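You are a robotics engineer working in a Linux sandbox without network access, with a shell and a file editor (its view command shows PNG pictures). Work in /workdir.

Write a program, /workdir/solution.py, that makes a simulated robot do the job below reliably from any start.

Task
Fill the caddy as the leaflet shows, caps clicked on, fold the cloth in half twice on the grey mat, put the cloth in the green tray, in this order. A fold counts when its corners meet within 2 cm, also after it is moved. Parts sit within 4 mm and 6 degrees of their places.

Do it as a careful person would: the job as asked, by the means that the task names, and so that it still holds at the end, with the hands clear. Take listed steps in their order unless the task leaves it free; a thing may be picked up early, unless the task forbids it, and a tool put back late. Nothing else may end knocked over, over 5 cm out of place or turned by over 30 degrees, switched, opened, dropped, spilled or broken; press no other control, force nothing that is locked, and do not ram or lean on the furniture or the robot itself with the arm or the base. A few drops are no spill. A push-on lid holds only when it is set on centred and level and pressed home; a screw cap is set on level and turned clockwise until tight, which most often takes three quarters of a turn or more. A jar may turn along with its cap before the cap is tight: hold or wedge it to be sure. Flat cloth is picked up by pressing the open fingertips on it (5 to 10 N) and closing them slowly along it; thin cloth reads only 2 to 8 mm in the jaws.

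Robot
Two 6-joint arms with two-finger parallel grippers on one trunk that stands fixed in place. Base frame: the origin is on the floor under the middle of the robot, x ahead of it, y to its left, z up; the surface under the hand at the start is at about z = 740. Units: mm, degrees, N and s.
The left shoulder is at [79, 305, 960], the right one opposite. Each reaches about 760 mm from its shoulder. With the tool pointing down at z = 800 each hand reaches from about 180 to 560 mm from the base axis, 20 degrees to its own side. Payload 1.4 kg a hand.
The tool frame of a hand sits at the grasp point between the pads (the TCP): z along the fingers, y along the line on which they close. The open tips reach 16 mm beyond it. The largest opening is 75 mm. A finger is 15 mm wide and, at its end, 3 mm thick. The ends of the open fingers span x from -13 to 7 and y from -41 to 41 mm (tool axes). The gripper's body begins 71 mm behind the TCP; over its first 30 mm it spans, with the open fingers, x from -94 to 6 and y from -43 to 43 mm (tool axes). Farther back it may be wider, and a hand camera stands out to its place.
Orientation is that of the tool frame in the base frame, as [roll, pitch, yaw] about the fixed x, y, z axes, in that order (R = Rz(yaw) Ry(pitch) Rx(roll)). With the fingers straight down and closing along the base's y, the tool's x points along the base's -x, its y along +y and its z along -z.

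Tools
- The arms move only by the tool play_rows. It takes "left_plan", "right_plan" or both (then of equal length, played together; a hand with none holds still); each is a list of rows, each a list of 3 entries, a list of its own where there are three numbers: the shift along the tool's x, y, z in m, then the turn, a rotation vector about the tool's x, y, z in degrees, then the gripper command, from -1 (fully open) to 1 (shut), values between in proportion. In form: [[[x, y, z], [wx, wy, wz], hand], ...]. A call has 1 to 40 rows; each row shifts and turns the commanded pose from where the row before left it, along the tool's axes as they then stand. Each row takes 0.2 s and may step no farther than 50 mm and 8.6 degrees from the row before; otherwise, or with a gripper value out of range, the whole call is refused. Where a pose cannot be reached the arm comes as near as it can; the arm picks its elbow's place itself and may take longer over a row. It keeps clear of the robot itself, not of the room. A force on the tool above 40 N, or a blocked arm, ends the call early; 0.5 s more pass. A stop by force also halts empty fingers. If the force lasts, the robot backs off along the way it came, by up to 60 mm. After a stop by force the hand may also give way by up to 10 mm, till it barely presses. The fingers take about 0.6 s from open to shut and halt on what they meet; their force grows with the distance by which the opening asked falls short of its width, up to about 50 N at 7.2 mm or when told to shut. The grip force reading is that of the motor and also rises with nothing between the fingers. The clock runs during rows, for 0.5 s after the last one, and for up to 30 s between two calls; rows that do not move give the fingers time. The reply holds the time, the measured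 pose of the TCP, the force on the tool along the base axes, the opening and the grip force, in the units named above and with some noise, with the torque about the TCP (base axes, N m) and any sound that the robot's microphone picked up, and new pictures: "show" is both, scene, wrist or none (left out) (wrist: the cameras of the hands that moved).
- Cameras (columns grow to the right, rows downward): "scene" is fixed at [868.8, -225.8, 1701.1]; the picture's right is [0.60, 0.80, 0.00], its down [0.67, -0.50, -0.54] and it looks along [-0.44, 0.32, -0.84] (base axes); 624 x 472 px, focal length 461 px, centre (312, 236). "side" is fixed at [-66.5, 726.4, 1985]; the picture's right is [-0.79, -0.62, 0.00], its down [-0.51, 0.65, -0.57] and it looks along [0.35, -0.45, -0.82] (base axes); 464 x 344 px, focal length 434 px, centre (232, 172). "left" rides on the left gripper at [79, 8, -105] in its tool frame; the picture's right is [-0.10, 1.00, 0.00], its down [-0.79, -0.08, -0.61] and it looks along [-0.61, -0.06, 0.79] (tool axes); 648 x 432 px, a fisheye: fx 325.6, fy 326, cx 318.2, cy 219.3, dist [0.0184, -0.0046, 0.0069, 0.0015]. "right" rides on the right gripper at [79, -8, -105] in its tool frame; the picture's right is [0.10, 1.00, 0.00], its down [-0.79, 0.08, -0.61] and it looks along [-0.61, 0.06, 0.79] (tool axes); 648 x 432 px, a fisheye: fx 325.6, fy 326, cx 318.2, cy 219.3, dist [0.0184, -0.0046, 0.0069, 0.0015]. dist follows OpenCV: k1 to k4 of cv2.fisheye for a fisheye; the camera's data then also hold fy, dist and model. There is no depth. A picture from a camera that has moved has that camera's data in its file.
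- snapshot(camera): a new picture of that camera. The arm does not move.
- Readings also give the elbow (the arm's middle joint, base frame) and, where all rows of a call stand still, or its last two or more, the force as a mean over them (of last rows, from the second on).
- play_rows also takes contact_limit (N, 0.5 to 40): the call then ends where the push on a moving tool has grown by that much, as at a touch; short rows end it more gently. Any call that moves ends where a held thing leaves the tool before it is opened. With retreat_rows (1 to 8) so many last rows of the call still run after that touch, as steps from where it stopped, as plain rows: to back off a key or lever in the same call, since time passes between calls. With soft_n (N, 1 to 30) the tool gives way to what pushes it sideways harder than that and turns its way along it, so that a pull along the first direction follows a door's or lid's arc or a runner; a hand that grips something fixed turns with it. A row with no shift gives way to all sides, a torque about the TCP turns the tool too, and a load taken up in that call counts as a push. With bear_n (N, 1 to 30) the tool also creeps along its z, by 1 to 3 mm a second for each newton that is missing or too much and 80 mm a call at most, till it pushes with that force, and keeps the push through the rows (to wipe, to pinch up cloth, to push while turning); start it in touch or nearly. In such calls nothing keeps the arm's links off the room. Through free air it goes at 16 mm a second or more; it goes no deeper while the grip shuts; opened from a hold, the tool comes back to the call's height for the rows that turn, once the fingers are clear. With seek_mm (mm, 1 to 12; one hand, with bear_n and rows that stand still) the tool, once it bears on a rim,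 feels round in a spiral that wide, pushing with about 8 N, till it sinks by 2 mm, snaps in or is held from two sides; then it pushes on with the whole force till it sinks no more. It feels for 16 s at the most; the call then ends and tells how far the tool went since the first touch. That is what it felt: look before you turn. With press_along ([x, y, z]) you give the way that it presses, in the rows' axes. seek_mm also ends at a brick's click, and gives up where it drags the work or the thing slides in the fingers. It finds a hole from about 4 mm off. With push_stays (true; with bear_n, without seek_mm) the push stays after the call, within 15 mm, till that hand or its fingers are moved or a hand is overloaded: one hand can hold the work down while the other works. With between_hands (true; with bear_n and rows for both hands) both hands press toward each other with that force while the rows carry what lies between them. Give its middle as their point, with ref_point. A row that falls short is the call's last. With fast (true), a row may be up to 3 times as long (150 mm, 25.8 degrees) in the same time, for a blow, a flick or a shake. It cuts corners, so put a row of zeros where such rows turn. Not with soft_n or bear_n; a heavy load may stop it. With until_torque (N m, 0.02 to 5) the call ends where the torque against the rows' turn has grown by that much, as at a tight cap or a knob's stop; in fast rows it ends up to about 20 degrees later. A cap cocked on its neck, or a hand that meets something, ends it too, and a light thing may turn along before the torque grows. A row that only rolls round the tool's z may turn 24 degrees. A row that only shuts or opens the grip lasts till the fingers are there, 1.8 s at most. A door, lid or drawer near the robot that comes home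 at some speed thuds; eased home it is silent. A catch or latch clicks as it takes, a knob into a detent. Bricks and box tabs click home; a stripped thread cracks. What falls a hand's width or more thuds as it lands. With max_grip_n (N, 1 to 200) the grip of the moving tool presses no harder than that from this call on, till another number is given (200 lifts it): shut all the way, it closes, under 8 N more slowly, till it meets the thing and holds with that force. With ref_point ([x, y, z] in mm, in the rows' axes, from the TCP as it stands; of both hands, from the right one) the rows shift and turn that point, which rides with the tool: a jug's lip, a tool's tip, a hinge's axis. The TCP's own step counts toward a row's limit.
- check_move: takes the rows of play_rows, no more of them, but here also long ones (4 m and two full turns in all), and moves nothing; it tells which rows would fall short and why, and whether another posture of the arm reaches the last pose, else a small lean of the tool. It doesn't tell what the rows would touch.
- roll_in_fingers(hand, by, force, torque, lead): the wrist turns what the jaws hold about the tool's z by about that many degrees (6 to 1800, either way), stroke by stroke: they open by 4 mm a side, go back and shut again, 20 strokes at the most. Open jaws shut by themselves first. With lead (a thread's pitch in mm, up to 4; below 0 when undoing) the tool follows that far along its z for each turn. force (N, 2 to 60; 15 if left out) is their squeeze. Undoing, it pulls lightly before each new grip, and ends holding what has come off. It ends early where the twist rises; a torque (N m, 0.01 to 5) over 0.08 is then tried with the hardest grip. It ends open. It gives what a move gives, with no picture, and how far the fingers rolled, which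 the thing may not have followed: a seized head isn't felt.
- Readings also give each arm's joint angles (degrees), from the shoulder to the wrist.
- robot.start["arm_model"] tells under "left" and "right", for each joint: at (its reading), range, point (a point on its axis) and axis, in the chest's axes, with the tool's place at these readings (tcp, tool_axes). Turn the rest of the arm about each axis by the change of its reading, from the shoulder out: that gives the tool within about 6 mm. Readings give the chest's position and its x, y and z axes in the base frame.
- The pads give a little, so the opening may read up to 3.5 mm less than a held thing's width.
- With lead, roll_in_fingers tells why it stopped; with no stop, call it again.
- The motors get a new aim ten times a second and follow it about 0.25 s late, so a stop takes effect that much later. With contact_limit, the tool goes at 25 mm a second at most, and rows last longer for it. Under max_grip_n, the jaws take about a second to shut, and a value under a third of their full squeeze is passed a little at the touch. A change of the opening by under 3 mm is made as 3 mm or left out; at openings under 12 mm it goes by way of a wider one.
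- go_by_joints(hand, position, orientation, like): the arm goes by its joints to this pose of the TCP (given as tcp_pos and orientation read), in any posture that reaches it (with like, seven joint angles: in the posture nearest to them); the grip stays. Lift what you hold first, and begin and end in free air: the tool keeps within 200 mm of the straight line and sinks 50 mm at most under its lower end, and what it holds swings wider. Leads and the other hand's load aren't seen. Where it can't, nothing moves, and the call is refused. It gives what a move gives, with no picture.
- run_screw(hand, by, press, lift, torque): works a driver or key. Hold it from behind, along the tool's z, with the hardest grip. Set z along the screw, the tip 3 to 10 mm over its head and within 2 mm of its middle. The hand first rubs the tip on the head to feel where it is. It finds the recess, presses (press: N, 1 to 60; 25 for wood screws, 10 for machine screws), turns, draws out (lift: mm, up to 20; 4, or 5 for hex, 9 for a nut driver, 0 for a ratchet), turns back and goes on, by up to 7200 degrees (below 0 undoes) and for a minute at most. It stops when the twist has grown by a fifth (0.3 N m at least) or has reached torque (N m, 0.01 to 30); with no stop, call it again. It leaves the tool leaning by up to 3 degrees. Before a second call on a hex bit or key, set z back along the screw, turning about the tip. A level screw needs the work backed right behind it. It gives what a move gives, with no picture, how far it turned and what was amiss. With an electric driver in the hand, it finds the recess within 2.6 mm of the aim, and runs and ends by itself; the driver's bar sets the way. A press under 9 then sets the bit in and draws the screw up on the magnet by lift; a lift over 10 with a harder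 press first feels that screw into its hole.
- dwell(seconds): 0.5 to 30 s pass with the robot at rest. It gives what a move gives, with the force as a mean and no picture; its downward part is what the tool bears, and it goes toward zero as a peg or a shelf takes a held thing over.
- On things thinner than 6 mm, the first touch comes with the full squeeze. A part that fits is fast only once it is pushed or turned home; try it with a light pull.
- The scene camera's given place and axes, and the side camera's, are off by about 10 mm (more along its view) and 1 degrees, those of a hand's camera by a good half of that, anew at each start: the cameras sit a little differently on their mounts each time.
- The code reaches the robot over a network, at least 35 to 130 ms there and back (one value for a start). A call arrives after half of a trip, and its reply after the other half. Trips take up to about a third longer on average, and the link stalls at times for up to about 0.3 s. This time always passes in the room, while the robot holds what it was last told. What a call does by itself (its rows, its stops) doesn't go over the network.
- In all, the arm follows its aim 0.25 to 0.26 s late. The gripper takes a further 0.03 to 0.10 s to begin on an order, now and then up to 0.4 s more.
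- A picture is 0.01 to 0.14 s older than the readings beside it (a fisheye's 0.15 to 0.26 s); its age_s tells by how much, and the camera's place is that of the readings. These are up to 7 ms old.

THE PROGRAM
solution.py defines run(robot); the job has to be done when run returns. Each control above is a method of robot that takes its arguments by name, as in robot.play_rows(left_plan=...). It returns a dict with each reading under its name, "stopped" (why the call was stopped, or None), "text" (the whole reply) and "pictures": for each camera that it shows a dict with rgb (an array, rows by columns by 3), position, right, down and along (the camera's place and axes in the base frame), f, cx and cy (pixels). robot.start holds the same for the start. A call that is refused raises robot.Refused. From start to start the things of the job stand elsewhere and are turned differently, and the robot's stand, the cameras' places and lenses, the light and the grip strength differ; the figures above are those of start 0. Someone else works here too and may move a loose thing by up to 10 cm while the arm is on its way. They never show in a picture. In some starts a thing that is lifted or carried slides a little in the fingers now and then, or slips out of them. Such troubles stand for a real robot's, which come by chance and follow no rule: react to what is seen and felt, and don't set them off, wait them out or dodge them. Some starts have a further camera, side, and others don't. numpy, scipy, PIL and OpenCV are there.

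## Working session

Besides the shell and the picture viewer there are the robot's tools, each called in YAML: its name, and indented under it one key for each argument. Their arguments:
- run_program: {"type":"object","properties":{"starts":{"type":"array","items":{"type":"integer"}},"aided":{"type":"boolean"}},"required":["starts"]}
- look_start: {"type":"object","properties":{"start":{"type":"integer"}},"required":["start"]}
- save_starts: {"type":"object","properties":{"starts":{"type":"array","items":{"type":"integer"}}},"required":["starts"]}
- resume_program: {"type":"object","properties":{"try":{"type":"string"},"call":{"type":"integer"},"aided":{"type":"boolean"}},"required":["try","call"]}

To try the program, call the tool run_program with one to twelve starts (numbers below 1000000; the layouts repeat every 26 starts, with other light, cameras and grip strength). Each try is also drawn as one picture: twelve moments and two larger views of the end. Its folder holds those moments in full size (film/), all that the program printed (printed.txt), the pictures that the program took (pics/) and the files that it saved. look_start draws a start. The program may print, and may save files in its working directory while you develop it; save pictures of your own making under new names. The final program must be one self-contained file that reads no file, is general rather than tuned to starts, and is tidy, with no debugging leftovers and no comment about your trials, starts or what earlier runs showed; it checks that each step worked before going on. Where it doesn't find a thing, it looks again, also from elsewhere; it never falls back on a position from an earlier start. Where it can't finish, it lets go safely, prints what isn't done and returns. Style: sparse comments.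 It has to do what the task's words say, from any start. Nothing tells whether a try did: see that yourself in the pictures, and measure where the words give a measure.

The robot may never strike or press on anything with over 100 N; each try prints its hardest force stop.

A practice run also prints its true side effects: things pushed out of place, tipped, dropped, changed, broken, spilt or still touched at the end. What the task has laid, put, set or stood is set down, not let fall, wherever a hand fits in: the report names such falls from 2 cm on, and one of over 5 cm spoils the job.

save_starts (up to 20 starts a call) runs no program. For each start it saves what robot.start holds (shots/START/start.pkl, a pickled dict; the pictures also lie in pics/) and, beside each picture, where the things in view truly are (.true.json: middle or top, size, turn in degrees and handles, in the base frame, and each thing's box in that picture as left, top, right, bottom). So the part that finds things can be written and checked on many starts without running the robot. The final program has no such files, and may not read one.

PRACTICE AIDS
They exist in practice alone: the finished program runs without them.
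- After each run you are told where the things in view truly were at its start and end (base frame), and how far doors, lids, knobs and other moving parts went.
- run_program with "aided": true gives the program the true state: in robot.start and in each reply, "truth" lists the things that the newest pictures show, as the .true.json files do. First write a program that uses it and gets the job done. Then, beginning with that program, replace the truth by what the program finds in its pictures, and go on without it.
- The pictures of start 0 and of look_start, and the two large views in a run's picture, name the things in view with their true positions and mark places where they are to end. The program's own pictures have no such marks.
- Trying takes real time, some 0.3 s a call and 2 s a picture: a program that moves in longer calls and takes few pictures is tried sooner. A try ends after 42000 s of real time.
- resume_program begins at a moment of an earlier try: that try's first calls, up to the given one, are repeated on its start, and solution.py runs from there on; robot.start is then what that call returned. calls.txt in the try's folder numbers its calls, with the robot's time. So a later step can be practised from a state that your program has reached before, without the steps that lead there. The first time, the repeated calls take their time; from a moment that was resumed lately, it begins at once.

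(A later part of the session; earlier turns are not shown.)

```bash
cd /workdir && cat var.sh && cat dev/cdbg.py && cat dev/cgo.py && cat rr.py && cat uv.sh
```

```text
#!/bin/bash
# var.sh FROM 'variants' builds...
echo "$1" > tmp/from; echo "$2" > tmp/variants; rm -rf tmp/lock; mkdir tmp/lock; shift 2; python3 build.py "$@"
def _corners(self):
    T = self.robot.truth
    if 'cloth' not in T or 'grey mat' not in T: return None
    m = T['grey mat']['top']; C = (self.mat * flat(m[0], m[1], MAT).inv()).carry(np.array(T['cloth']['own_corners'], float))
    if not hasattr(self, 'c0'): self.c0 = int(np.argmax(C[:, 1] - C[:, 0]))
    return np.roll(C, -self.c0, 0)[::-1 if hasattr(self, 'flipped') else 1]
def _tell(self, tag, seen=None, view=None):
    C = _corners(self); s = ''
    if view is not None: cv2.imwrite('v_%03d_%s.jpg' % (self.robot.n, tag.replace(' ', '-')), view.rgb[..., ::-1])
    if C is None: return log(tag, self.robot.n, seen)
    f = lambda c: '%4.0f,%4.0f,%3.0f|' % tuple(c @ getattr(self, 'turned', np.eye(3))); t = self.robot.truth['cloth']
    if seen is not None: s = 'err ' + ' '.join('%.1f,%.1f' % tuple((p - C[norm(C - p).argmin()])[:2]) for p in np.atleast_2d(seen))
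    elif view is not None and tag[:3] in ('nea', 'far', 'end'): s = 'UNSEEN'
    two = norm(C[0] - C[1]) < 150
    log('%-12s %3d c3 %s' % (tag, self.robot.n, f(self.mat.inv().carry(C[3:])[0])), f(C[0] - C[2 if two else 3]), *((f(C[1] - C[2]), f(C[3] - C[2]), 'SPREAD %.0f xy %.0f' % (max(norm(p - q) for p, q in combinations(C, 2)), max(norm((p - q)[:2]) for p, q in combinations(C, 2)))) if two else (f(C[1] - C[2]), '%.0f %.0f' % (norm(C[0] - C[1]), norm(C[2] - C[3])))),
        'top %.0f' % (t['top_z'] - MAT), '%.1f %.1f' % (self.left.opening, self.right.opening), s)
def _fingers(self, arm, way):
    T = arm.tool(); f = T.carry(fingertip(T.R) + np.array([[0, 1, 0], [0, -1, 0]]) * arm.opening / 2); f = f[np.argsort(f @ way)]
    if arm.opening > 15: self._f0 = f
    else: log('     pinch', arm.side, 'tilt %.0f z %.1f %.1f -> %.1f inner slid %.1f opening %.1f' % (np.degrees(np.arccos(-T.R[2, 2])), *(self._f0[:, 2] - MAT), f[0, 2] - MAT, (f[1] - self._f0[1]) @ way, arm.opening))
Motion.tell, Motion.fingers, Motion.corners = _tell, _fingers, _corners
_K = {}
def K(name, default): return _K.get(name, default)
def pick_variant():
    V = eval(open('/workdir/tmp/variants').read()); k = 0
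    while True:
        try: os.mkdir('/workdir/tmp/lock/%d' % k); break
        except FileExistsError: k += 1
    _K.update(V[k % len(V)]); log('VARIANT', _K)

def _say(self, tag, arm, corner, way):
    C = _corners(self)
    if C is None: return
    F = np.array([way, np.cross(UP, way), UP]); C = (C[[2, 1, 0, 3] if norm(C[0] - C[1]) < 150 else [3, 0]] - corner) @ F.T
    T = arm.tool(); f = T.carry(fingertip(T.R) + np.array([[0, 1, 0], [0, -1, 0]]) * arm.opening / 2); f = (f[np.argsort(f @ way)] - corner) @ F.T
    log('.%-6s' % tag, '%.0f %.0f %.1f %.1f #' % (*f[0], f[1, 2]), '|'.join('%.0f %.0f %.0f' % tuple(c) for c in C), arm.opening)
Motion.say = _say
def _trial(b):
    arm = b.right; corner, edges = b.stack; depth = K('depth', 42); way = -unit(sum(edges)); b.shot('x'); C = b.corners(); corner = level(C[2])
    say = lambda tag: (cv2.imwrite('v_%03d_%s.jpg' % (b.robot.n, tag), b.look(arm).rgb[..., ::-1]), b.say(tag, arm, corner, way))
    out = 5 - min((C - corner) @ way); arm.facing = -1
    tool = b.astride(arm, corner, way, -1, depth, 4, out)
    b.hover(arm, tool, depth + out); say('before'); b.scoop(arm, tool, way, 4)
    b.carry({arm: [arm.tool().shifted(22 * UP + 5 * way), b.holding(arm, level(arm.grasp + 15 * way, MAT + 50), way)]}, 12); say('up')
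    if b.corners()[:, 2].min() < MAT + 25: raise Stuck('missed')
    spot = level(arm.grasp + 280 * way)
    b.carry({arm: [b.holding(arm, spot - back * way + up * UP, way) for back, up in [(245, 125), (190, 230), (170, 200), (130, 160), (80, 105), (35, 45), (15, 22)]]}, 12)
    b.unroll({arm: (spot, way)}, depth, 4, 3); corner = spot; say('free')
Folder.trial = _trial
def _rear(self, tag, hinges, picture=False):
    for arm, (spot, way) in hinges.items():
        if picture: cv2.imwrite('v_%03d_%s-%s.jpg' % (self.robot.n, tag, arm.side), self.look(arm).rgb[..., ::-1])
        C = _corners(self)
        if C is None: return
        lo, hi = (2, 3) if len(hinges) == 1 else (3, 0) if arm is self.left else (2, 1)
        F = np.array([way, np.cross(UP, way), UP]); f = arm.tool().carry(TIP + np.array([[0, 1, 0], [0, -1, 0]]) * arm.opening / 2); f = f[np.argmin(f @ way)]
        a, c = F @ (f - level(C[lo])), F @ (C[hi] - level(C[lo]))
        log('@c%d %s f%.0f,%.0f t%.0f,%.0f' % (hi, tag, a[0], a[2], c[0], c[2]) + (' v%.0f' % c[1] if tag == 'up' else ''))
Motion.rear = _rear
def run(robot):
    robot = Rec(robot); t0 = time.time(); S = os.getcwd().split('start')[-1].split('_')[0]; f = '/workdir/tmp/cal/%s.pkl' % S
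    try:
        pick_variant(); THICK.update(K('thick', {})); PRESS.update(K('press', {}))
        if robot.start['clock'] > 1: b = restore(Folder, robot); b.__dict__.setdefault('snaps', 0)
        elif os.path.exists(f):
            b = Folder.__new__(Folder); b.__dict__.update(undump(f, robot)); b.__dict__.setdefault('snaps', 0)
            for a in b.arms: a.lead[:] = 0; a.grip = -1.; a.read(robot.start); a.order = a.q.copy()
            b.park(b.right); b.park(b.left)
        else: b = Folder(robot); b.calibrate(); dump(b.__dict__, f)
        if not b.things:
            b.furnish()
            if b.bottle.pose.p[1] < b.mat.p[1] + 275 or S == "5": b.find(b.caddy); b.place(b.bottle); b.park(b.left); b.park(b.right); log('CLEARED')
        b.fixtures[0] = box(-2000, 2000, -2000, 2000, 0, TABLE + 22); stage = getattr(b, 'stage', 0)
        for k, name in enumerate(K('steps', ['fold_once', 'fold_again', 'stow'])):
            if k < stage: continue
            getattr(b, name)(); b.park(b.left); b.park(b.right); b.shot(name); b.tell(name.upper()); b.stage = k + 1; checkpoint(b, name.replace('_', '-'))
    except Stuck as e: log('STUCK', e)
    except Exception: print(traceback.format_exc()[-300:]); log(traceback.format_exc())
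    print('calls', robot.n, 'real %.0f' % (time.time() - t0))
import sys,glob,re
for c in sys.argv[2:]:
  for d in sorted(glob.glob('runs/%s_start*'%sys.argv[1]),key=lambda d:int(d.split('start')[1])):
    t=open(d+'/out.txt',errors='ignore').read();v=re.search(r'VARIANT (.*)',t).group(1);v=re.sub(r"'steps': \[.*?\],?|[{}': ]",'',v)
    print('%2s'%d.split('start')[1],v,c,' | '.join(re.sub(r'^(laid|open|iron|rub\d+|up) ','',m) for m in re.findall(r'@%s (.*)'%c,t)))
#!/bin/bash
# uv.sh RUN [tags] : (u,v,z) of c0|c1|c3 against c2
python3 - "$@" <<'PY'
import sys,glob,re,numpy as np
tags=sys.argv[2:] or ['FOLD_AGAIN','STOW']
for d in sorted(glob.glob(f'runs/{sys.argv[1]}_start*'),key=lambda d:int(d.split('start')[1].split('_')[0])):
    out=d.split('start')[1]+':'
    for l in open(d+'/out.txt',errors='ignore').read().split('\n'):
        l=re.sub(r' +',' ',l).strip();w=l.split(' ')[0]
        if w=='VARIANT' and '{}' not in l: out+=' '+re.sub(r"[' :{}]|steps.*?\],?",'',l[8:])
        if w=='FOLD_ONCE': out+=' F1 '+'|'.join(re.sub(' ','',p).rsplit(',',1)[0] for p in l.split('|')[1:3])
        if any(w.startswith(t) for t in tags) and 'SPREAD' in l:
            P=[np.array(p.split(','),float) for p in l.split('|')[1:4]];m=re.search(r'SPREAD (\d+) xy (\d+) top (\S+)',l)
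            out+=' %s '%{'FOLD_AGAIN':'F2'}.get(w,w)+'|'.join('%d,%d,%d'%(round((p[0]-p[1])*.707),round((p[0]+p[1])*.707),p[2]) for p in P)+' S%s/%s'%(m[1],m[2])
        if w in('STUCK','Traceback') and not l[-1].isdigit(): out+=' '+l[:44]
    print(out)
PY
```

```bash
cd /workdir && for r in 150 151; do echo RUN $r; python3 rr.py $r c0 c1 c3; done; ./uv.sh 149; ./uv.sh 150; ./uv.sh 151
```

```text
RUN 150
 0 slides0,rub14 c0 f-38,6 t-41,32 | f-37,8 t-11,24 | f-10,3 t0,1 | f-18,3 t-8,1 | f-8,3 t1,1 | f-8,44 t-2,3 v2
 2 slides0,rub9 c0 f-45,7 t-45,12 | f-45,5 t-13,3 | f-11,2 t-14,2 | f-15,2 t-16,2 | f-12,2 t-16,2 | f-9,44 t-13,3 v-4
 3 slides0,rub9 c0 f-30,7 t-32,12 | f-28,8 t-15,18 | f-10,3 t-10,1 | f-16,3 t-16,1 | f-13,3 t-16,1 | f-10,45 t-12,13 v-4
 4 slides0,rub9 c0 f-29,6 t-29,11 | f-28,8 t-13,16 | f-8,2 t-8,1 | f-17,2 t-16,1 | f-9,2 t-9,1 | f-9,43 t-8,3 v-4
 5 slides0,rub14 c0 
12 slides0,rub9 c0 f-33,7 t-33,10 | f-30,8 t-14,16 | f-9,3 t-9,1 | f-17,3 t-16,1 | f-13,3 t-14,1 | f-11,43 t-11,3 v-2
14 slides0,rub14 c0 f-30,6 t-31,9 | f-28,7 t-15,18 | f-11,3 t-8,1 | f-26,3 t-23,2 | f-13,2 t-10,1 | f-12,42 t-10,4 v-3
18 slides0,rub14 c0 f-29,7 t-29,10 | f-28,7 t-14,17 | f-10,3 t-10,1 | f-24,3 t-22,1 | f-10,3 t-10,1 | f-10,29 t-10,5 v-7
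22 slides0,rub9 c0 f-30,9 t-32,12 | f-29,9 t-16,17 | f-8,3 t-11,1 | f-13,2 t-14,2 | f-10,3 t-13,1 | f-9,38 t-9,3 v-4
24 slides0,rub14 c0 f-33,8 t-35,21 | f-30,6 t-8,15 | f-8,2 t-2,1 | f-16,3 t-5,2 | f-5,2 t3,1 | f-8,42 t-1,2 v3
 0 slides0,rub14 c1 f-35,7 t-33,6 | f-33,7 t-21,15 | f-9,3 t-6,1 | f-24,4 t-21,1 | f-11,4 t-10,1 | f-8,44 t-8,11 v3
 2 slides0,rub9 c1 f-32,8 t-35,24 | f-30,9 t-9,3 | f-4,2 t-8,0 | f-7,2 t-9,1 | f-2,2 t-8,1 | f-3,43 t-4,1 v-11
 3 slides0,rub9 c1 f-31,8 t-33,9 | f-30,7 t-19,14 | f-7,3 t-4,1 | f-14,3 t-12,1 | f-10,2 t-11,1 | f-8,44 t-9,10 v-6
 4 slides0,rub9 c1 f-28,7 t-28,6 | f-26,7 t-14,14 | f-7,3 t-1,1 | f-18,3 t-13,2 | f-7,3 t-3,1 | f-8,42 t-3,10 v-2
 5 slides0,rub14 c1 
12 slides0,rub9 c1 f-29,7 t-29,7 | f-27,8 t-16,15 | f-4,3 t-3,1 | f-17,2 t-18,2 | f-6,1 t-14,4 | f-8,50 t-14,7 v-0
14 slides0,rub14 c1 f-29,6 t-29,6 | f-28,6 t-17,15 | f-4,2 t-2,1 | f-17,3 t-15,1 | f-4,2 t-5,1 | f-4,43 t-7,11 v-2
18 slides0,rub14 c1 f-32,7 t-31,7 | f-32,6 t-19,14 | f-8,3 t-5,1 | f-20,3 t-15,2 | f-11,3 t-12,2 | f-9,43 t-8,9 v-8
22 slides0,rub9 c1 f-32,5 t-32,5 | f-29,8 t-23,13 | f-7,3 t-4,1 | f-15,3 t-14,1 | f-9,3 t-9,1 | f-8,44 t-10,11 v-4
24 slides0,rub14 c1 f-34,7 t-33,6 | f-32,8 t-23,14 | f-10,3 t-7,2 | f-24,3 t-22,1 | f-12,3 t-8,2 | f-11,46 t-9,12 v3
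 0 slides0,rub14 c3 f-30,11 t-31,18 | f-36,7 t-22,11 | f-15,6 t-12,3 | f-27,5 t-26,4 | f-15,5 t-12,3 | f-15,25 t-11,6 v-0
 2 slides0,rub9 c3 f-31,11 t-31,12 | f-33,8 t-22,10 | f-7,5 t-11,2 | f-15,5 t-18,3 | f-9,5 t-14,3 | f-10,43 t-14,7 v-0
 3 slides0,rub9 c3 f-36,10 t-35,9 | f-38,8 t-38,17 | f-11,5 t-9,3 | f-20,6 t-20,3 | f-11,3 t-15,2 | f-12,47 t-14,10 v-3
 4 slides0,rub9 c3 f-36,12 t-35,11 | f-36,6 t-29,16 | f-13,4 t-11,15 | f-19,4 t-13,14 | f-17,4 t-14,14 | f-12,35 t-18,18 v-2
 5 slides0,rub14 c3 
12 slides0,rub9 c3 f-37,11 t-38,14 | f-40,8 t-26,10 | f-14,7 t-6,3 | f-24,6 t-14,4 | f-15,6 t-9,3 | f-16,26 t-8,8 v-3
14 slides0,rub14 c3 f-34,10 t-35,10 | f-36,10 t-23,19 | f-10,5 t-20,8 | f-25,5 t-35,8 | f-11,5 t-21,8 | f-11,48 t-21,9 v3
18 slides0,rub14 c3 f-35,12 t-35,10 | f-35,10 t-34,15 | f-10,8 t-1,10 | f-23,8 t-13,10 | f-11,7 t-3,10 | f-15,44 t-13,18 v-3
22 slides0,rub9 c3 
24 slides0,rub14 c3 f-41,13 t-42,12 | f-40,7 t-40,16 | f-13,5 t-14,14 | f-26,5 t-20,14 | f-16,4 t-16,13 | f-11,41 t-16,21 v-9
RUN 151
 0  c0 f-39,9 t-42,35 | f-37,8 t-9,20 | f-4,2 t-1,1 | f-5,43 t-2,6 v4
 1  c0 f-47,8 t-46,19 | f-45,8 t-14,5 | f-7,1 t-11,3 | f-10,53 t-11,3 v1
 3  c0 f-30,7 t-30,11 | f-28,8 t-16,16 | f-10,2 t-10,1 | f-11,43 t-10,3 v-2
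 4  c0 f-29,7 t-30,12 | f-29,9 t-15,16 | f-10,2 t-9,1 | f-10,44 t-9,3 v-4
 5  c0 f-33,11 t-34,12 | f-33,11 t-11,3 | f-13,9 t-11,3 | f-12,47 t-11,3 v-1
14  c0 f-32,7 t-32,11 | f-29,10 t-13,16 | f-10,2 t-9,1 | f-12,44 t-9,3 v-3
15  c0 f-30,5 t-29,11 | f-28,10 t-11,19 | f-8,3 t-3,1 | f-10,47 t-3,3 v5
18  c0 f-31,8 t-31,12 | f-31,10 t-15,17 | f-9,2 t-10,1 | f-8,45 t-10,4 v-3
20  c0 
22  c0 f-30,6 t-31,9 | f-27,9 t-15,17 | f-7,3 t-9,1 | f-9,45 t-9,3 v2
23  c0 f-40,9 t-39,11 | f-35,4 t-25,19 | f-3,2 t9,1 | f-3,40 t4,16 v1
24  c0 f-27,6 t-27,10 | f-24,8 t-13,17 | f-7,2 t-8,1 | f-8,43 t-10,12 v-2
 0  c1 f-38,7 t-36,7 | f-35,10 t-23,14 | f-7,2 t-10,1 | f-7,46 t-14,11 v1
 1  c1 f-26,8 t-27,23 | f-27,7 t-6,3 | f-6,2 t-6,1 | f-7,41 t-6,3 v-7
 3  c1 f-32,7 t-32,7 | f-32,9 t-19,14 | f-7,3 t-6,1 | f-8,45 t-10,11 v-5
 4  c1 f-30,8 t-30,7 | f-27,8 t-18,15 | f-5,2 t-4,1 | f-7,44 t-7,11 v-4
 5  c1 f-32,6 t-33,5 | f-31,8 t-20,14 | f-6,3 t-5,1 | f-6,46 t-8,11 v-9
14  c1 f-28,8 t-29,8 | f-29,8 t-17,14 | f-6,1 t-3,1 | f-5,45 t-7,11 v-2
15  c1 f-32,8 t-33,8 | f-29,9 t-21,14 | f-3,2 t-21,14 | f-5,45 t-21,14 v8
18  c1 f-33,9 t-33,8 | f-30,10 t-21,14 | f-6,3 t-7,1 | f-9,48 t-11,12 v-6
20  c1 
22  c1 f-33,7 t-33,6 | f-25,9 t-24,13 | f-2,2 t-21,14 | f-6,46 t-21,14 v1
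23  c1 f-37,9 t-36,8 | f-34,12 t-27,13 | f-12,1 t-28,13 | f-12,46 t-28,13 v12
24  c1 f-33,7 t-32,7 | f-30,8 t-24,13 | f-5,1 t-18,15 | f-6,45 t-18,15 v-3
 0  c3 f-43,12 t-45,24 | f-49,10 t-28,13 | f-20,5 t-16,3 | rub f-19,4 t-17,3 | f-10,4 t-16,5 | rub f-9,3 t-17,6 | f-11,46 t-18,7 v-15
 1  c3 f-47,10 t-47,18 | f-42,11 t-27,7 | f-12,3 t-27,9 | rub f-11,3 t-27,8 | f-3,3 t-27,10 | rub f-1,2 t-26,9 | f-4,36 t-26,8 v-8
 3  c3 f-37,12 t-39,16 | f-34,14 t-25,20 | f-16,7 t-19,3 | rub f-14,6 t-16,3 | f-8,5 t-20,9 | rub f-8,5 t-22,10 | f-8,50 t-22,10 v-2
 4  c3 f-43,12 t-45,18 | f-45,11 t-27,14 | f-16,4 t-25,12 | rub f-15,3 t-27,15 | f-9,4 t-26,15 | rub f-8,5 t-27,15 | f-8,27 t-25,13 v13
 5  c3 f-38,10 t-39,11 | f-37,11 t-28,8 | f-15,4 t-28,8 | rub f-15,4 t-27,8 | f-6,3 t-26,9 | rub f-6,2 t-28,16 | f-7,47 t-26,9 v-0
14  c3 f-37,10 t-39,14 | f-39,10 t-29,13 | f-18,5 t-26,5 | rub f-17,5 t-25,6 | f-9,5 t-25,10 | rub f-9,4 t-23,9 | f-12,39 t-24,10 v0
15  c3 f-35,12 t-37,17 | f-35,11 t-25,14 | f-13,6 t-13,3 | rub f-10,4 t-9,2 | f-6,4 t-13,4 | rub f-4,3 t-12,5 | f-7,48 t-13,7 v3
18  c3 f-49,9 t-49,7 | f-47,11 t-46,16 | f-18,6 t-9,3 | rub f-16,7 t-7,3 | f-6,6 t-4,3 | rub f-7,5 t-7,3 | f-11,46 t-11,15 v4
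20  c3 
22  c3 f-35,15 t-39,19 | f-37,12 t-12,21 | f-14,8 t2,7 | rub f-13,8 t3,8 | f-6,8 t4,6 | rub f-4,8 t7,5 | f-10,45 t5,9 v-3
23  c3 f-37,12 t-35,14 | f-38,11 t-23,13 | f-16,3 t-22,6 | rub f-19,4 t-23,6 | f-8,3 t-25,13 | rub f-8,3 t-25,19 | f-9,46 t-26,20 v-7
24  c3 f-39,11 t-40,18 | f-36,8 t-21,11 | f-15,5 t-14,3 | rub f-17,5 t-17,3 | f-6,4 t-15,6 | rub f-7,3 t-16,8 | f-7,46 t-16,10 v-2
0: deep(42,48,50),doubtTrue F1 -3,0|-7,8 F2 8,-6,8|4,6,7|-11,-16,19 S29/26 STOW 27,-23,11|16,-18,13|18,-31,27 S45/36
1: deep(42,48,50),doubtTrue F1 8,-2|-6,3 F2 6,23,5|-5,8,1|-8,2,15 S26/24 STOW 173,-63,-17|146,-52,-14|175,-84,10 S194/194
2: deep(42,48,50),doubtTrue F1 -5,-9|-7,9 F2 4,4,3|-5,2,2|0,-1,5 S9/9 STOW 4,2,13|-4,1,6|0,-1,12 S14/8
4: deep(42,48,50),doubtTrue F1 -3,-8|-3,6 F2 6,3,3|1,8,1|-3,3,6 S9/8 STOW 11,-6,6|10,-7,5|4,-1,6 S14/13
5: deep(42,48,50),doubtTrue STUCK a pose was out of reach
13: deep(42,48,50),doubtTrue F1 -7,-10|-10,1 F2 -1,-6,3|-8,-1,2|-3,-3,5 S8/8 STOW -1,-4,3|-1,-1,2|0,-3,8 S8/4
15: deep(42,48,50),doubtTrue F1 1,-13|-7,1 F2 1,10,4|-1,0,4|-4,5,13 S14/10 STOW 2,1,7|1,-1,6|-2,1,15 S15/4
18: deep(42,48,50),doubtTrue F1 -8,-11|-10,2 F2 9,9,2|-5,2,2|-6,2,16 S22/17 STOW 15,13,2|2,-2,4|6,21,7 S24/24
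20: deep(42,48,50),doubtTrue F1 1,-7|-47,31 F2 -1,16,4|-8,-8,5|-22,1,15 S28/25 STUCK the cloth does not lie in the tray
22: deep(42,48,50),doubtTrue F1 -3,-10|-5,5 F2 11,-1,3|1,6,1|-8,6,22 S27/20 STOW 9,8,6|6,0,4|-6,6,20 S22/16
23: deep(42,48,50),doubtTrue F1 13,-7|2,19 F2 -1,1,9|-9,21,12|-5,-12,21 S34/33 STOW 53,22,2|2,18,2|49,16,19 S57/57
24: deep(42,48,50),doubtTrue F1 -5,-7|-7,5 F2 -1,1,3|-1,1,2|-3,3,5 S6/4 STOW 4,2,7|3,-1,6|4,8,6 S10/9
0: slides0,rub14 F1 -3,0|-4,8 F2 -12,2,3|-1,5,9|-11,-1,5 S13/12
2: slides0,rub9 F1 -3,-13|-9,-7 F2 -12,-1,5|4,-6,0|-13,-4,6 S18/17
3: slides0,rub9 F1 -6,-11|-10,3 F2 -16,0,4|-6,-4,10|-14,-1,9 S17/16
4: slides0,rub9 F1 -3,-9|-4,1 F2 -1,1,5|-4,9,5|-18,-1,17 S25/18
5: slides0,rub14 STUCK the cloth is out of reach
12: slides0,rub9 F1 -6,-9|-10,10 F2 -8,-2,6|-4,1,5|-8,-3,7 S11/9
14: slides0,rub14 F1 -6,-9|-6,4 F2 -12,2,4|-3,0,10|-21,4,8 S23/22
18: slides0,rub14 F1 -3,-12|-11,1 F2 1,4,4|-1,-8,4|-13,-2,17 S22/15
22: slides0,rub9 F1 -4,-9|-10,5 STUCK a straight move is out of reach
24: slides0,rub14 F1 -3,2|-4,9 F2 -19,-16,4|-12,2,9|-17,-8,20 S28/25
0: F1 28,-14|-10,6 F2 1,28,0|-4,4,3|-1,1,7 S28/28 STOW 1,12,-9|0,-4,0|4,-1,4 S19/16
1: F1 -6,-10|-9,-3 F2 9,9,5|-6,-3,2|-5,-1,6 S20/19 STOW 99,48,11|-3,-13,0|98,36,5 S119/119
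3: F1 -6,-8|-10,4 F2 -1,-1,6|1,-3,4|-4,1,8 S9/6 STOW 1,1,6|3,0,5|1,3,8 S9/3
4: F1 -4,-9|-8,2 F2 13,-2,3|6,7,2|-8,0,12 S24/22 STOW 13,17,21|-1,4,11|-9,16,7 S30/22
5: F1 -8,-8|-3,7 F2 -2,2,4|-1,2,2|-3,4,8 S9/5 STOW 1,1,7|2,-1,6|0,3,8 S8/4
14: F1 -5,-8|-6,4 F2 3,7,3|-7,10,2|-2,5,5 S12/12 STOW -1,6,3|-5,9,2|-1,3,4 S11/11
15: F1 -5,2|-3,22 F2 9,-13,0|-4,16,3|-1,3,7 S32/32 STOW 11,-18,18|-6,2,1|3,-8,13 S31/26
18: F1 -6,-9|-7,6 F2 4,3,4|-1,4,2|-6,6,15 S17/10 STOW 23,21,4|17,18,4|14,31,11 S36/34
20: STUCK the cloth is out of reach
22: F1 -1,-8|-18,7 F2 15,8,6|5,4,4|5,-2,8 S18/17 STOW 16,16,2|5,-1,9|12,8,11 S23/23
23: F1 34,-5|-6,20 F2 14,30,0|-1,16,1|-4,3,6 S33/33 STUCK the corners of the pack could not be p
24: F1 -6,-8|-14,12 F2 3,1,4|3,4,3|-1,5,6 S8/5 STOW 1,-1,9|2,-1,7|1,2,9 S9/4
```

```bash
cd /workdir && sed -n '/def unroll/,/def take_corners/p' dev/old15_m_cloth.txt; for r in 145 146 147 148; do echo RUN $r; ./uv.sh $r; done
```

```text
    def unroll(self, hinges, depth, layers, iron=3):
        """Sets the held pleats down, each at a spot and facing a way; the front finger lets go, and the rear one combs and presses them flat."""
        low, wide, comb = 5 + 2 * layers, min(depth + 8, 44 if layers < 4 else 30), depth - K('comb', 12)
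        tools = {arm: self.holding(arm, spot + low * UP, way, also=[(comb + wide / 2) * way]) for arm, (spot, way) in hinges.items()}

        def poses(*vias):
            return {arm: [tools[arm].shifted(on * way + up * UP + np.copysign(wide / 2, tools[arm].R[:, 1] @ way) * tools[arm].R[:, 1]) for on, up in vias]
                    for arm, (_, way) in hinges.items()}

        self.carry({arm: [tool] for arm, tool in tools.items()}, free=False)
        for arm, tool in tools.items():
            self.settle(arm, (tool * Pose(TIP)).p, TIP, 1.5, 2)
        self.tell('laid%.0f' % slant(tool))  # dev
        self.carry(poses((0, 0)), 6, wide)
        self.carry(poses((comb, 1)), 6)
        self.tell('combed', None, self.look(arm))  # dev
        if iron:
            self.carry(poses((comb, 1 - low)), 4, free=False)
            self.play({arm: np.linspace(arm.order, self.bearing_on(arm, -iron * UP, TIP), 4)[1:] for arm in hinges})
        self.carry(poses((comb, 12), (comb, 38)), 12, free=False)

    def take_corners(self, corners):
RUN 145
0: d1 F1 3,-10|-7,3 F2 8,8,2|-1,3,1|-21,-11,5 S36/36 STOW 11,6,6|0,0,3|-19,-8,7 S34/34
2: d1 F1 -276,-90|-2,67 STUCK the two left corners could not be pick
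3: d1 F1 -3,-8|-6,4 F2 0,7,10|-4,-1,8|-8,4,13 S16/9 STOW 6,0,3|-1,-16,5|-6,6,11 S24/23
4: d1 F1 -6,-9|-6,1 F2 13,3,0|-6,10,2|-28,1,15 S43/40
5: d5 F1 4,-13|-11,-1 F2 -11,2,5|-4,-4,5|-23,-4,7 S24/23 STOW -23,11,1|-1,-3,7|-32,2,3 S32/32
12: d5 F1 -6,-9|-11,1 F2 4,-1,5|4,-5,5|-17,-1,9 S21/21 STOW 8,2,7|6,-4,2|-13,13,9 S26/25
14: d1 F1 -4,-10|-4,5 F2 1,0,6|1,1,5|-24,-1,11 S26/26
18: d5 F1 -7,-12|-13,4 F2 13,4,0|1,-2,2|-9,5,17 S28/23 STOW 21,13,10|14,-4,0|10,27,10 S32/31
20: d5 STUCK the cloth is out of reach
23: d5 F1 0,-9|-3,7 F2 6,0,5|-5,12,8|-23,-3,9 S29/28 STOW 5,-1,2|-6,14,5|-23,5,7 S29/28
RUN 146
0: pitch27,actsACC F1 1,-4|-2,7 F2 21,2,0|-3,6,2|-7,0,17 S32/28 STOW 280,1,6|249,17,0|260,21,26 S280/280
3: pitch27,actsCCA F1 -4,-9|-9,4 F2 0,3,5|-2,8,3|-4,-2,9 S12/10 STOW 3,1,9|1,1,5|-1,2,11 S11/4
4: pitch27,actsBCC F1 11,-20|-13,-1 F2 -1,17,3|1,-4,8|-5,-8,9 S26/25 STOW 9,5,-1|11,-11,3|6,4,2 S17/16
5: pitch27,actsCCA F1 -10,-4|-8,6 F2 -11,-12,4|-5,-1,6|-10,0,16 S19/16 STOW -7,-4,3|-3,0,2|-20,4,15 S25/21
12: pitch27,actsBCC F1 -9,-9|-8,4 F2 8,-3,5|1,-1,2|8,4,6 S10/9
14: pitch27,actsACC F1 0,-9|-5,3 F2 2,4,9|4,0,8|-5,-2,11 S12/9 STOW 2,8,11|4,-1,7|-4,3,10 S13/9
RUN 147
1: truth1 F1 1,-13|-0,4 F2 20,17,0|-4,8,1|4,8,4 S26/26 STOW 262,-8,12|235,-33,4|247,-11,23 S263/262
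3: truth1 F1 -6,-11|-9,2 F2 -2,-1,8|-1,-4,8|-4,0,12 S13/5 STOW 1,-7,0|2,-6,-2|0,-7,3 S8/7
6: truth1 STUCK the red cap is not in its place
8: truth1 F1 -7,-7|-5,5 F2 -7,-1,7|-4,1,7|-6,0,11 S12/7 STOW -1,1,7|2,1,6|0,4,8 S9/4
9: truth1 STUCK the green cap is not in its place
10: truth1 F1 -6,-9|-8,2 F2 -2,6,7|-1,-4,8|-4,3,11 S12/10 STOW 4,1,7|4,-1,6|1,1,9 S9/4
11: truth1 F1 -6,-8|-10,1 F2 1,11,5|-4,-3,4|-1,9,10 S14/14 STOW 2,9,13|-1,-1,8|-2,15,16 S22/16
12: truth1 F1 -3,-8|-12,9 F2 1,1,5|1,-2,4|-5,5,10 S12/9 STOW 3,-6,4|4,-6,2|1,-5,6 S8/7
13: truth1 F1 -5,-8|-9,1 F2 6,1,3|-5,1,2|3,4,7 S11/11 STOW 259,-24,-6|244,-30,-9|253,-10,-9 S260/260
14: truth1 F1 -7,-10|-7,5 F2 9,2,2|-1,4,2|1,2,5 S11/11 STOW 10,-1,16|2,1,2|2,5,13 S19/10
15: truth1 STUCK the black marker is not in its place
16: truth1 STUCK the blue cap is not in its place
RUN 148
0: d(0,8,11,14) F1 0,-8|-9,4 F2 -1,4,5|1,-6,7|-6,4,7 S12/12 STOW -14,6,4|-3,0,8|-23,6,6 S24/23
1: d(0,8,11,14) Traceback (most recent call last):
2: F1 -9,-10|-9,2 F2 -9,-2,7|-5,-5,7|-18,-3,10 S21/19 STUCK a pose was out of reach
4: F1 -5,-7|-5,6 F2 -4,1,7|1,1,9|-10,4,18 S21/11 STOW 0,1,3|7,1,2|-18,1,21 S31/24
5: d(0,8,11,14) F1 -7,-11|-9,-3 F2 -3,6,3|-3,-7,3|-6,6,8 S14/13 STOW -5,4,2|-3,-3,2|-13,8,5 S16/15
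13: F1 -7,-10|-8,2 F2 2,8,3|-4,2,2|3,-4,5 S12/12 STOW 5,-1,9|2,-1,2|6,3,10 S12/6
15: F1 0,-14|-7,-1 F2 7,11,1|6,-6,7|-6,0,9 S19/18 STUCK a pose was out of reach
18: F1 -7,-9|-9,4 F2 3,-10,4|2,1,4|-10,-7,15 S19/14 STOW 2,-2,13|3,-1,5|-25,7,21 S34/29
20: STUCK the cloth is out of reach
22: F1 -5,-9|-9,4 F2 -6,8,5|-1,-1,5|-5,6,9 S12/11 STUCK a pose was out of reach
23: F1 4,-9|-4,7 F2 23,-16,0|-7,13,4|-4,-1,10 S41/41 STUCK a pose was out of reach
24: d(0,8,11,14)
```

```bash
cd /workdir && grep -n -A8 "^def aim" src/*.py | cut -c1-200; grep -n "SIGHT =" src/*.py; grep -n -A14 "^def hand_balls" src/*.py | cut -c1-220
```

```text
src/a_kin.py:58:def aim(azimuth, pitch=0., lean=0.):
src/a_kin.py-59-    """Tool axes: fingers down, swung forward by pitch and sideways by lean, facing azimuth."""
src/a_kin.py-60-    return rot(2, azimuth) @ rot(0, lean) @ rot(1, -pitch) @ np.diag([-1., 1., -1.])
src/a_kin.py-61-
src/a_kin.py-62-
src/a_kin.py-63-def chain(side, q):
src/a_kin.py-64-    """Origins and axes of the six links, and the tool's pose."""
src/a_kin.py-65-    q = np.asarray(q, float)
src/a_kin.py-66-    R1 = rot(2, q[..., 0])
src/j_hands.py:1:SIGHT = unit([-.3, 0, .95])
src/b_shapes.py:100:def hand_balls(side, opening):
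src/b_shapes.py-101-    fingers = np.concatenate([finger_points(opening, sign, 9) for sign in (-1, 1)])
src/b_shapes.py-102-    body = [[x, y, -86, 17] for x in (-80, -56, -32, -8) for y in (-30, 0, 30)]
src/b_shapes.py-103-    camera = [[*(MOUNT[side][0] - [x, 0, 0]), r] for x, r in ((0, 18), (25, 10), (45, 10), (65, 10))]
src/b_shapes.py-104-    return np.r_[np.c_[fingers, np.zeros(len(fingers))], body, camera, [[-44, 0, -125, 44]]]
src/b_shapes.py-105-
src/b_shapes.py-106-
src/b_shapes.py-107-def carry_balls(pose, balls):
src/b_shapes.py-108-    centres = pose.carry(balls[:, :3])
src/b_shapes.py-109-    return np.concatenate([centres, np.broadcast_to(balls[:, 3:], centres.shape[:-1] + (1,))], -1)
```

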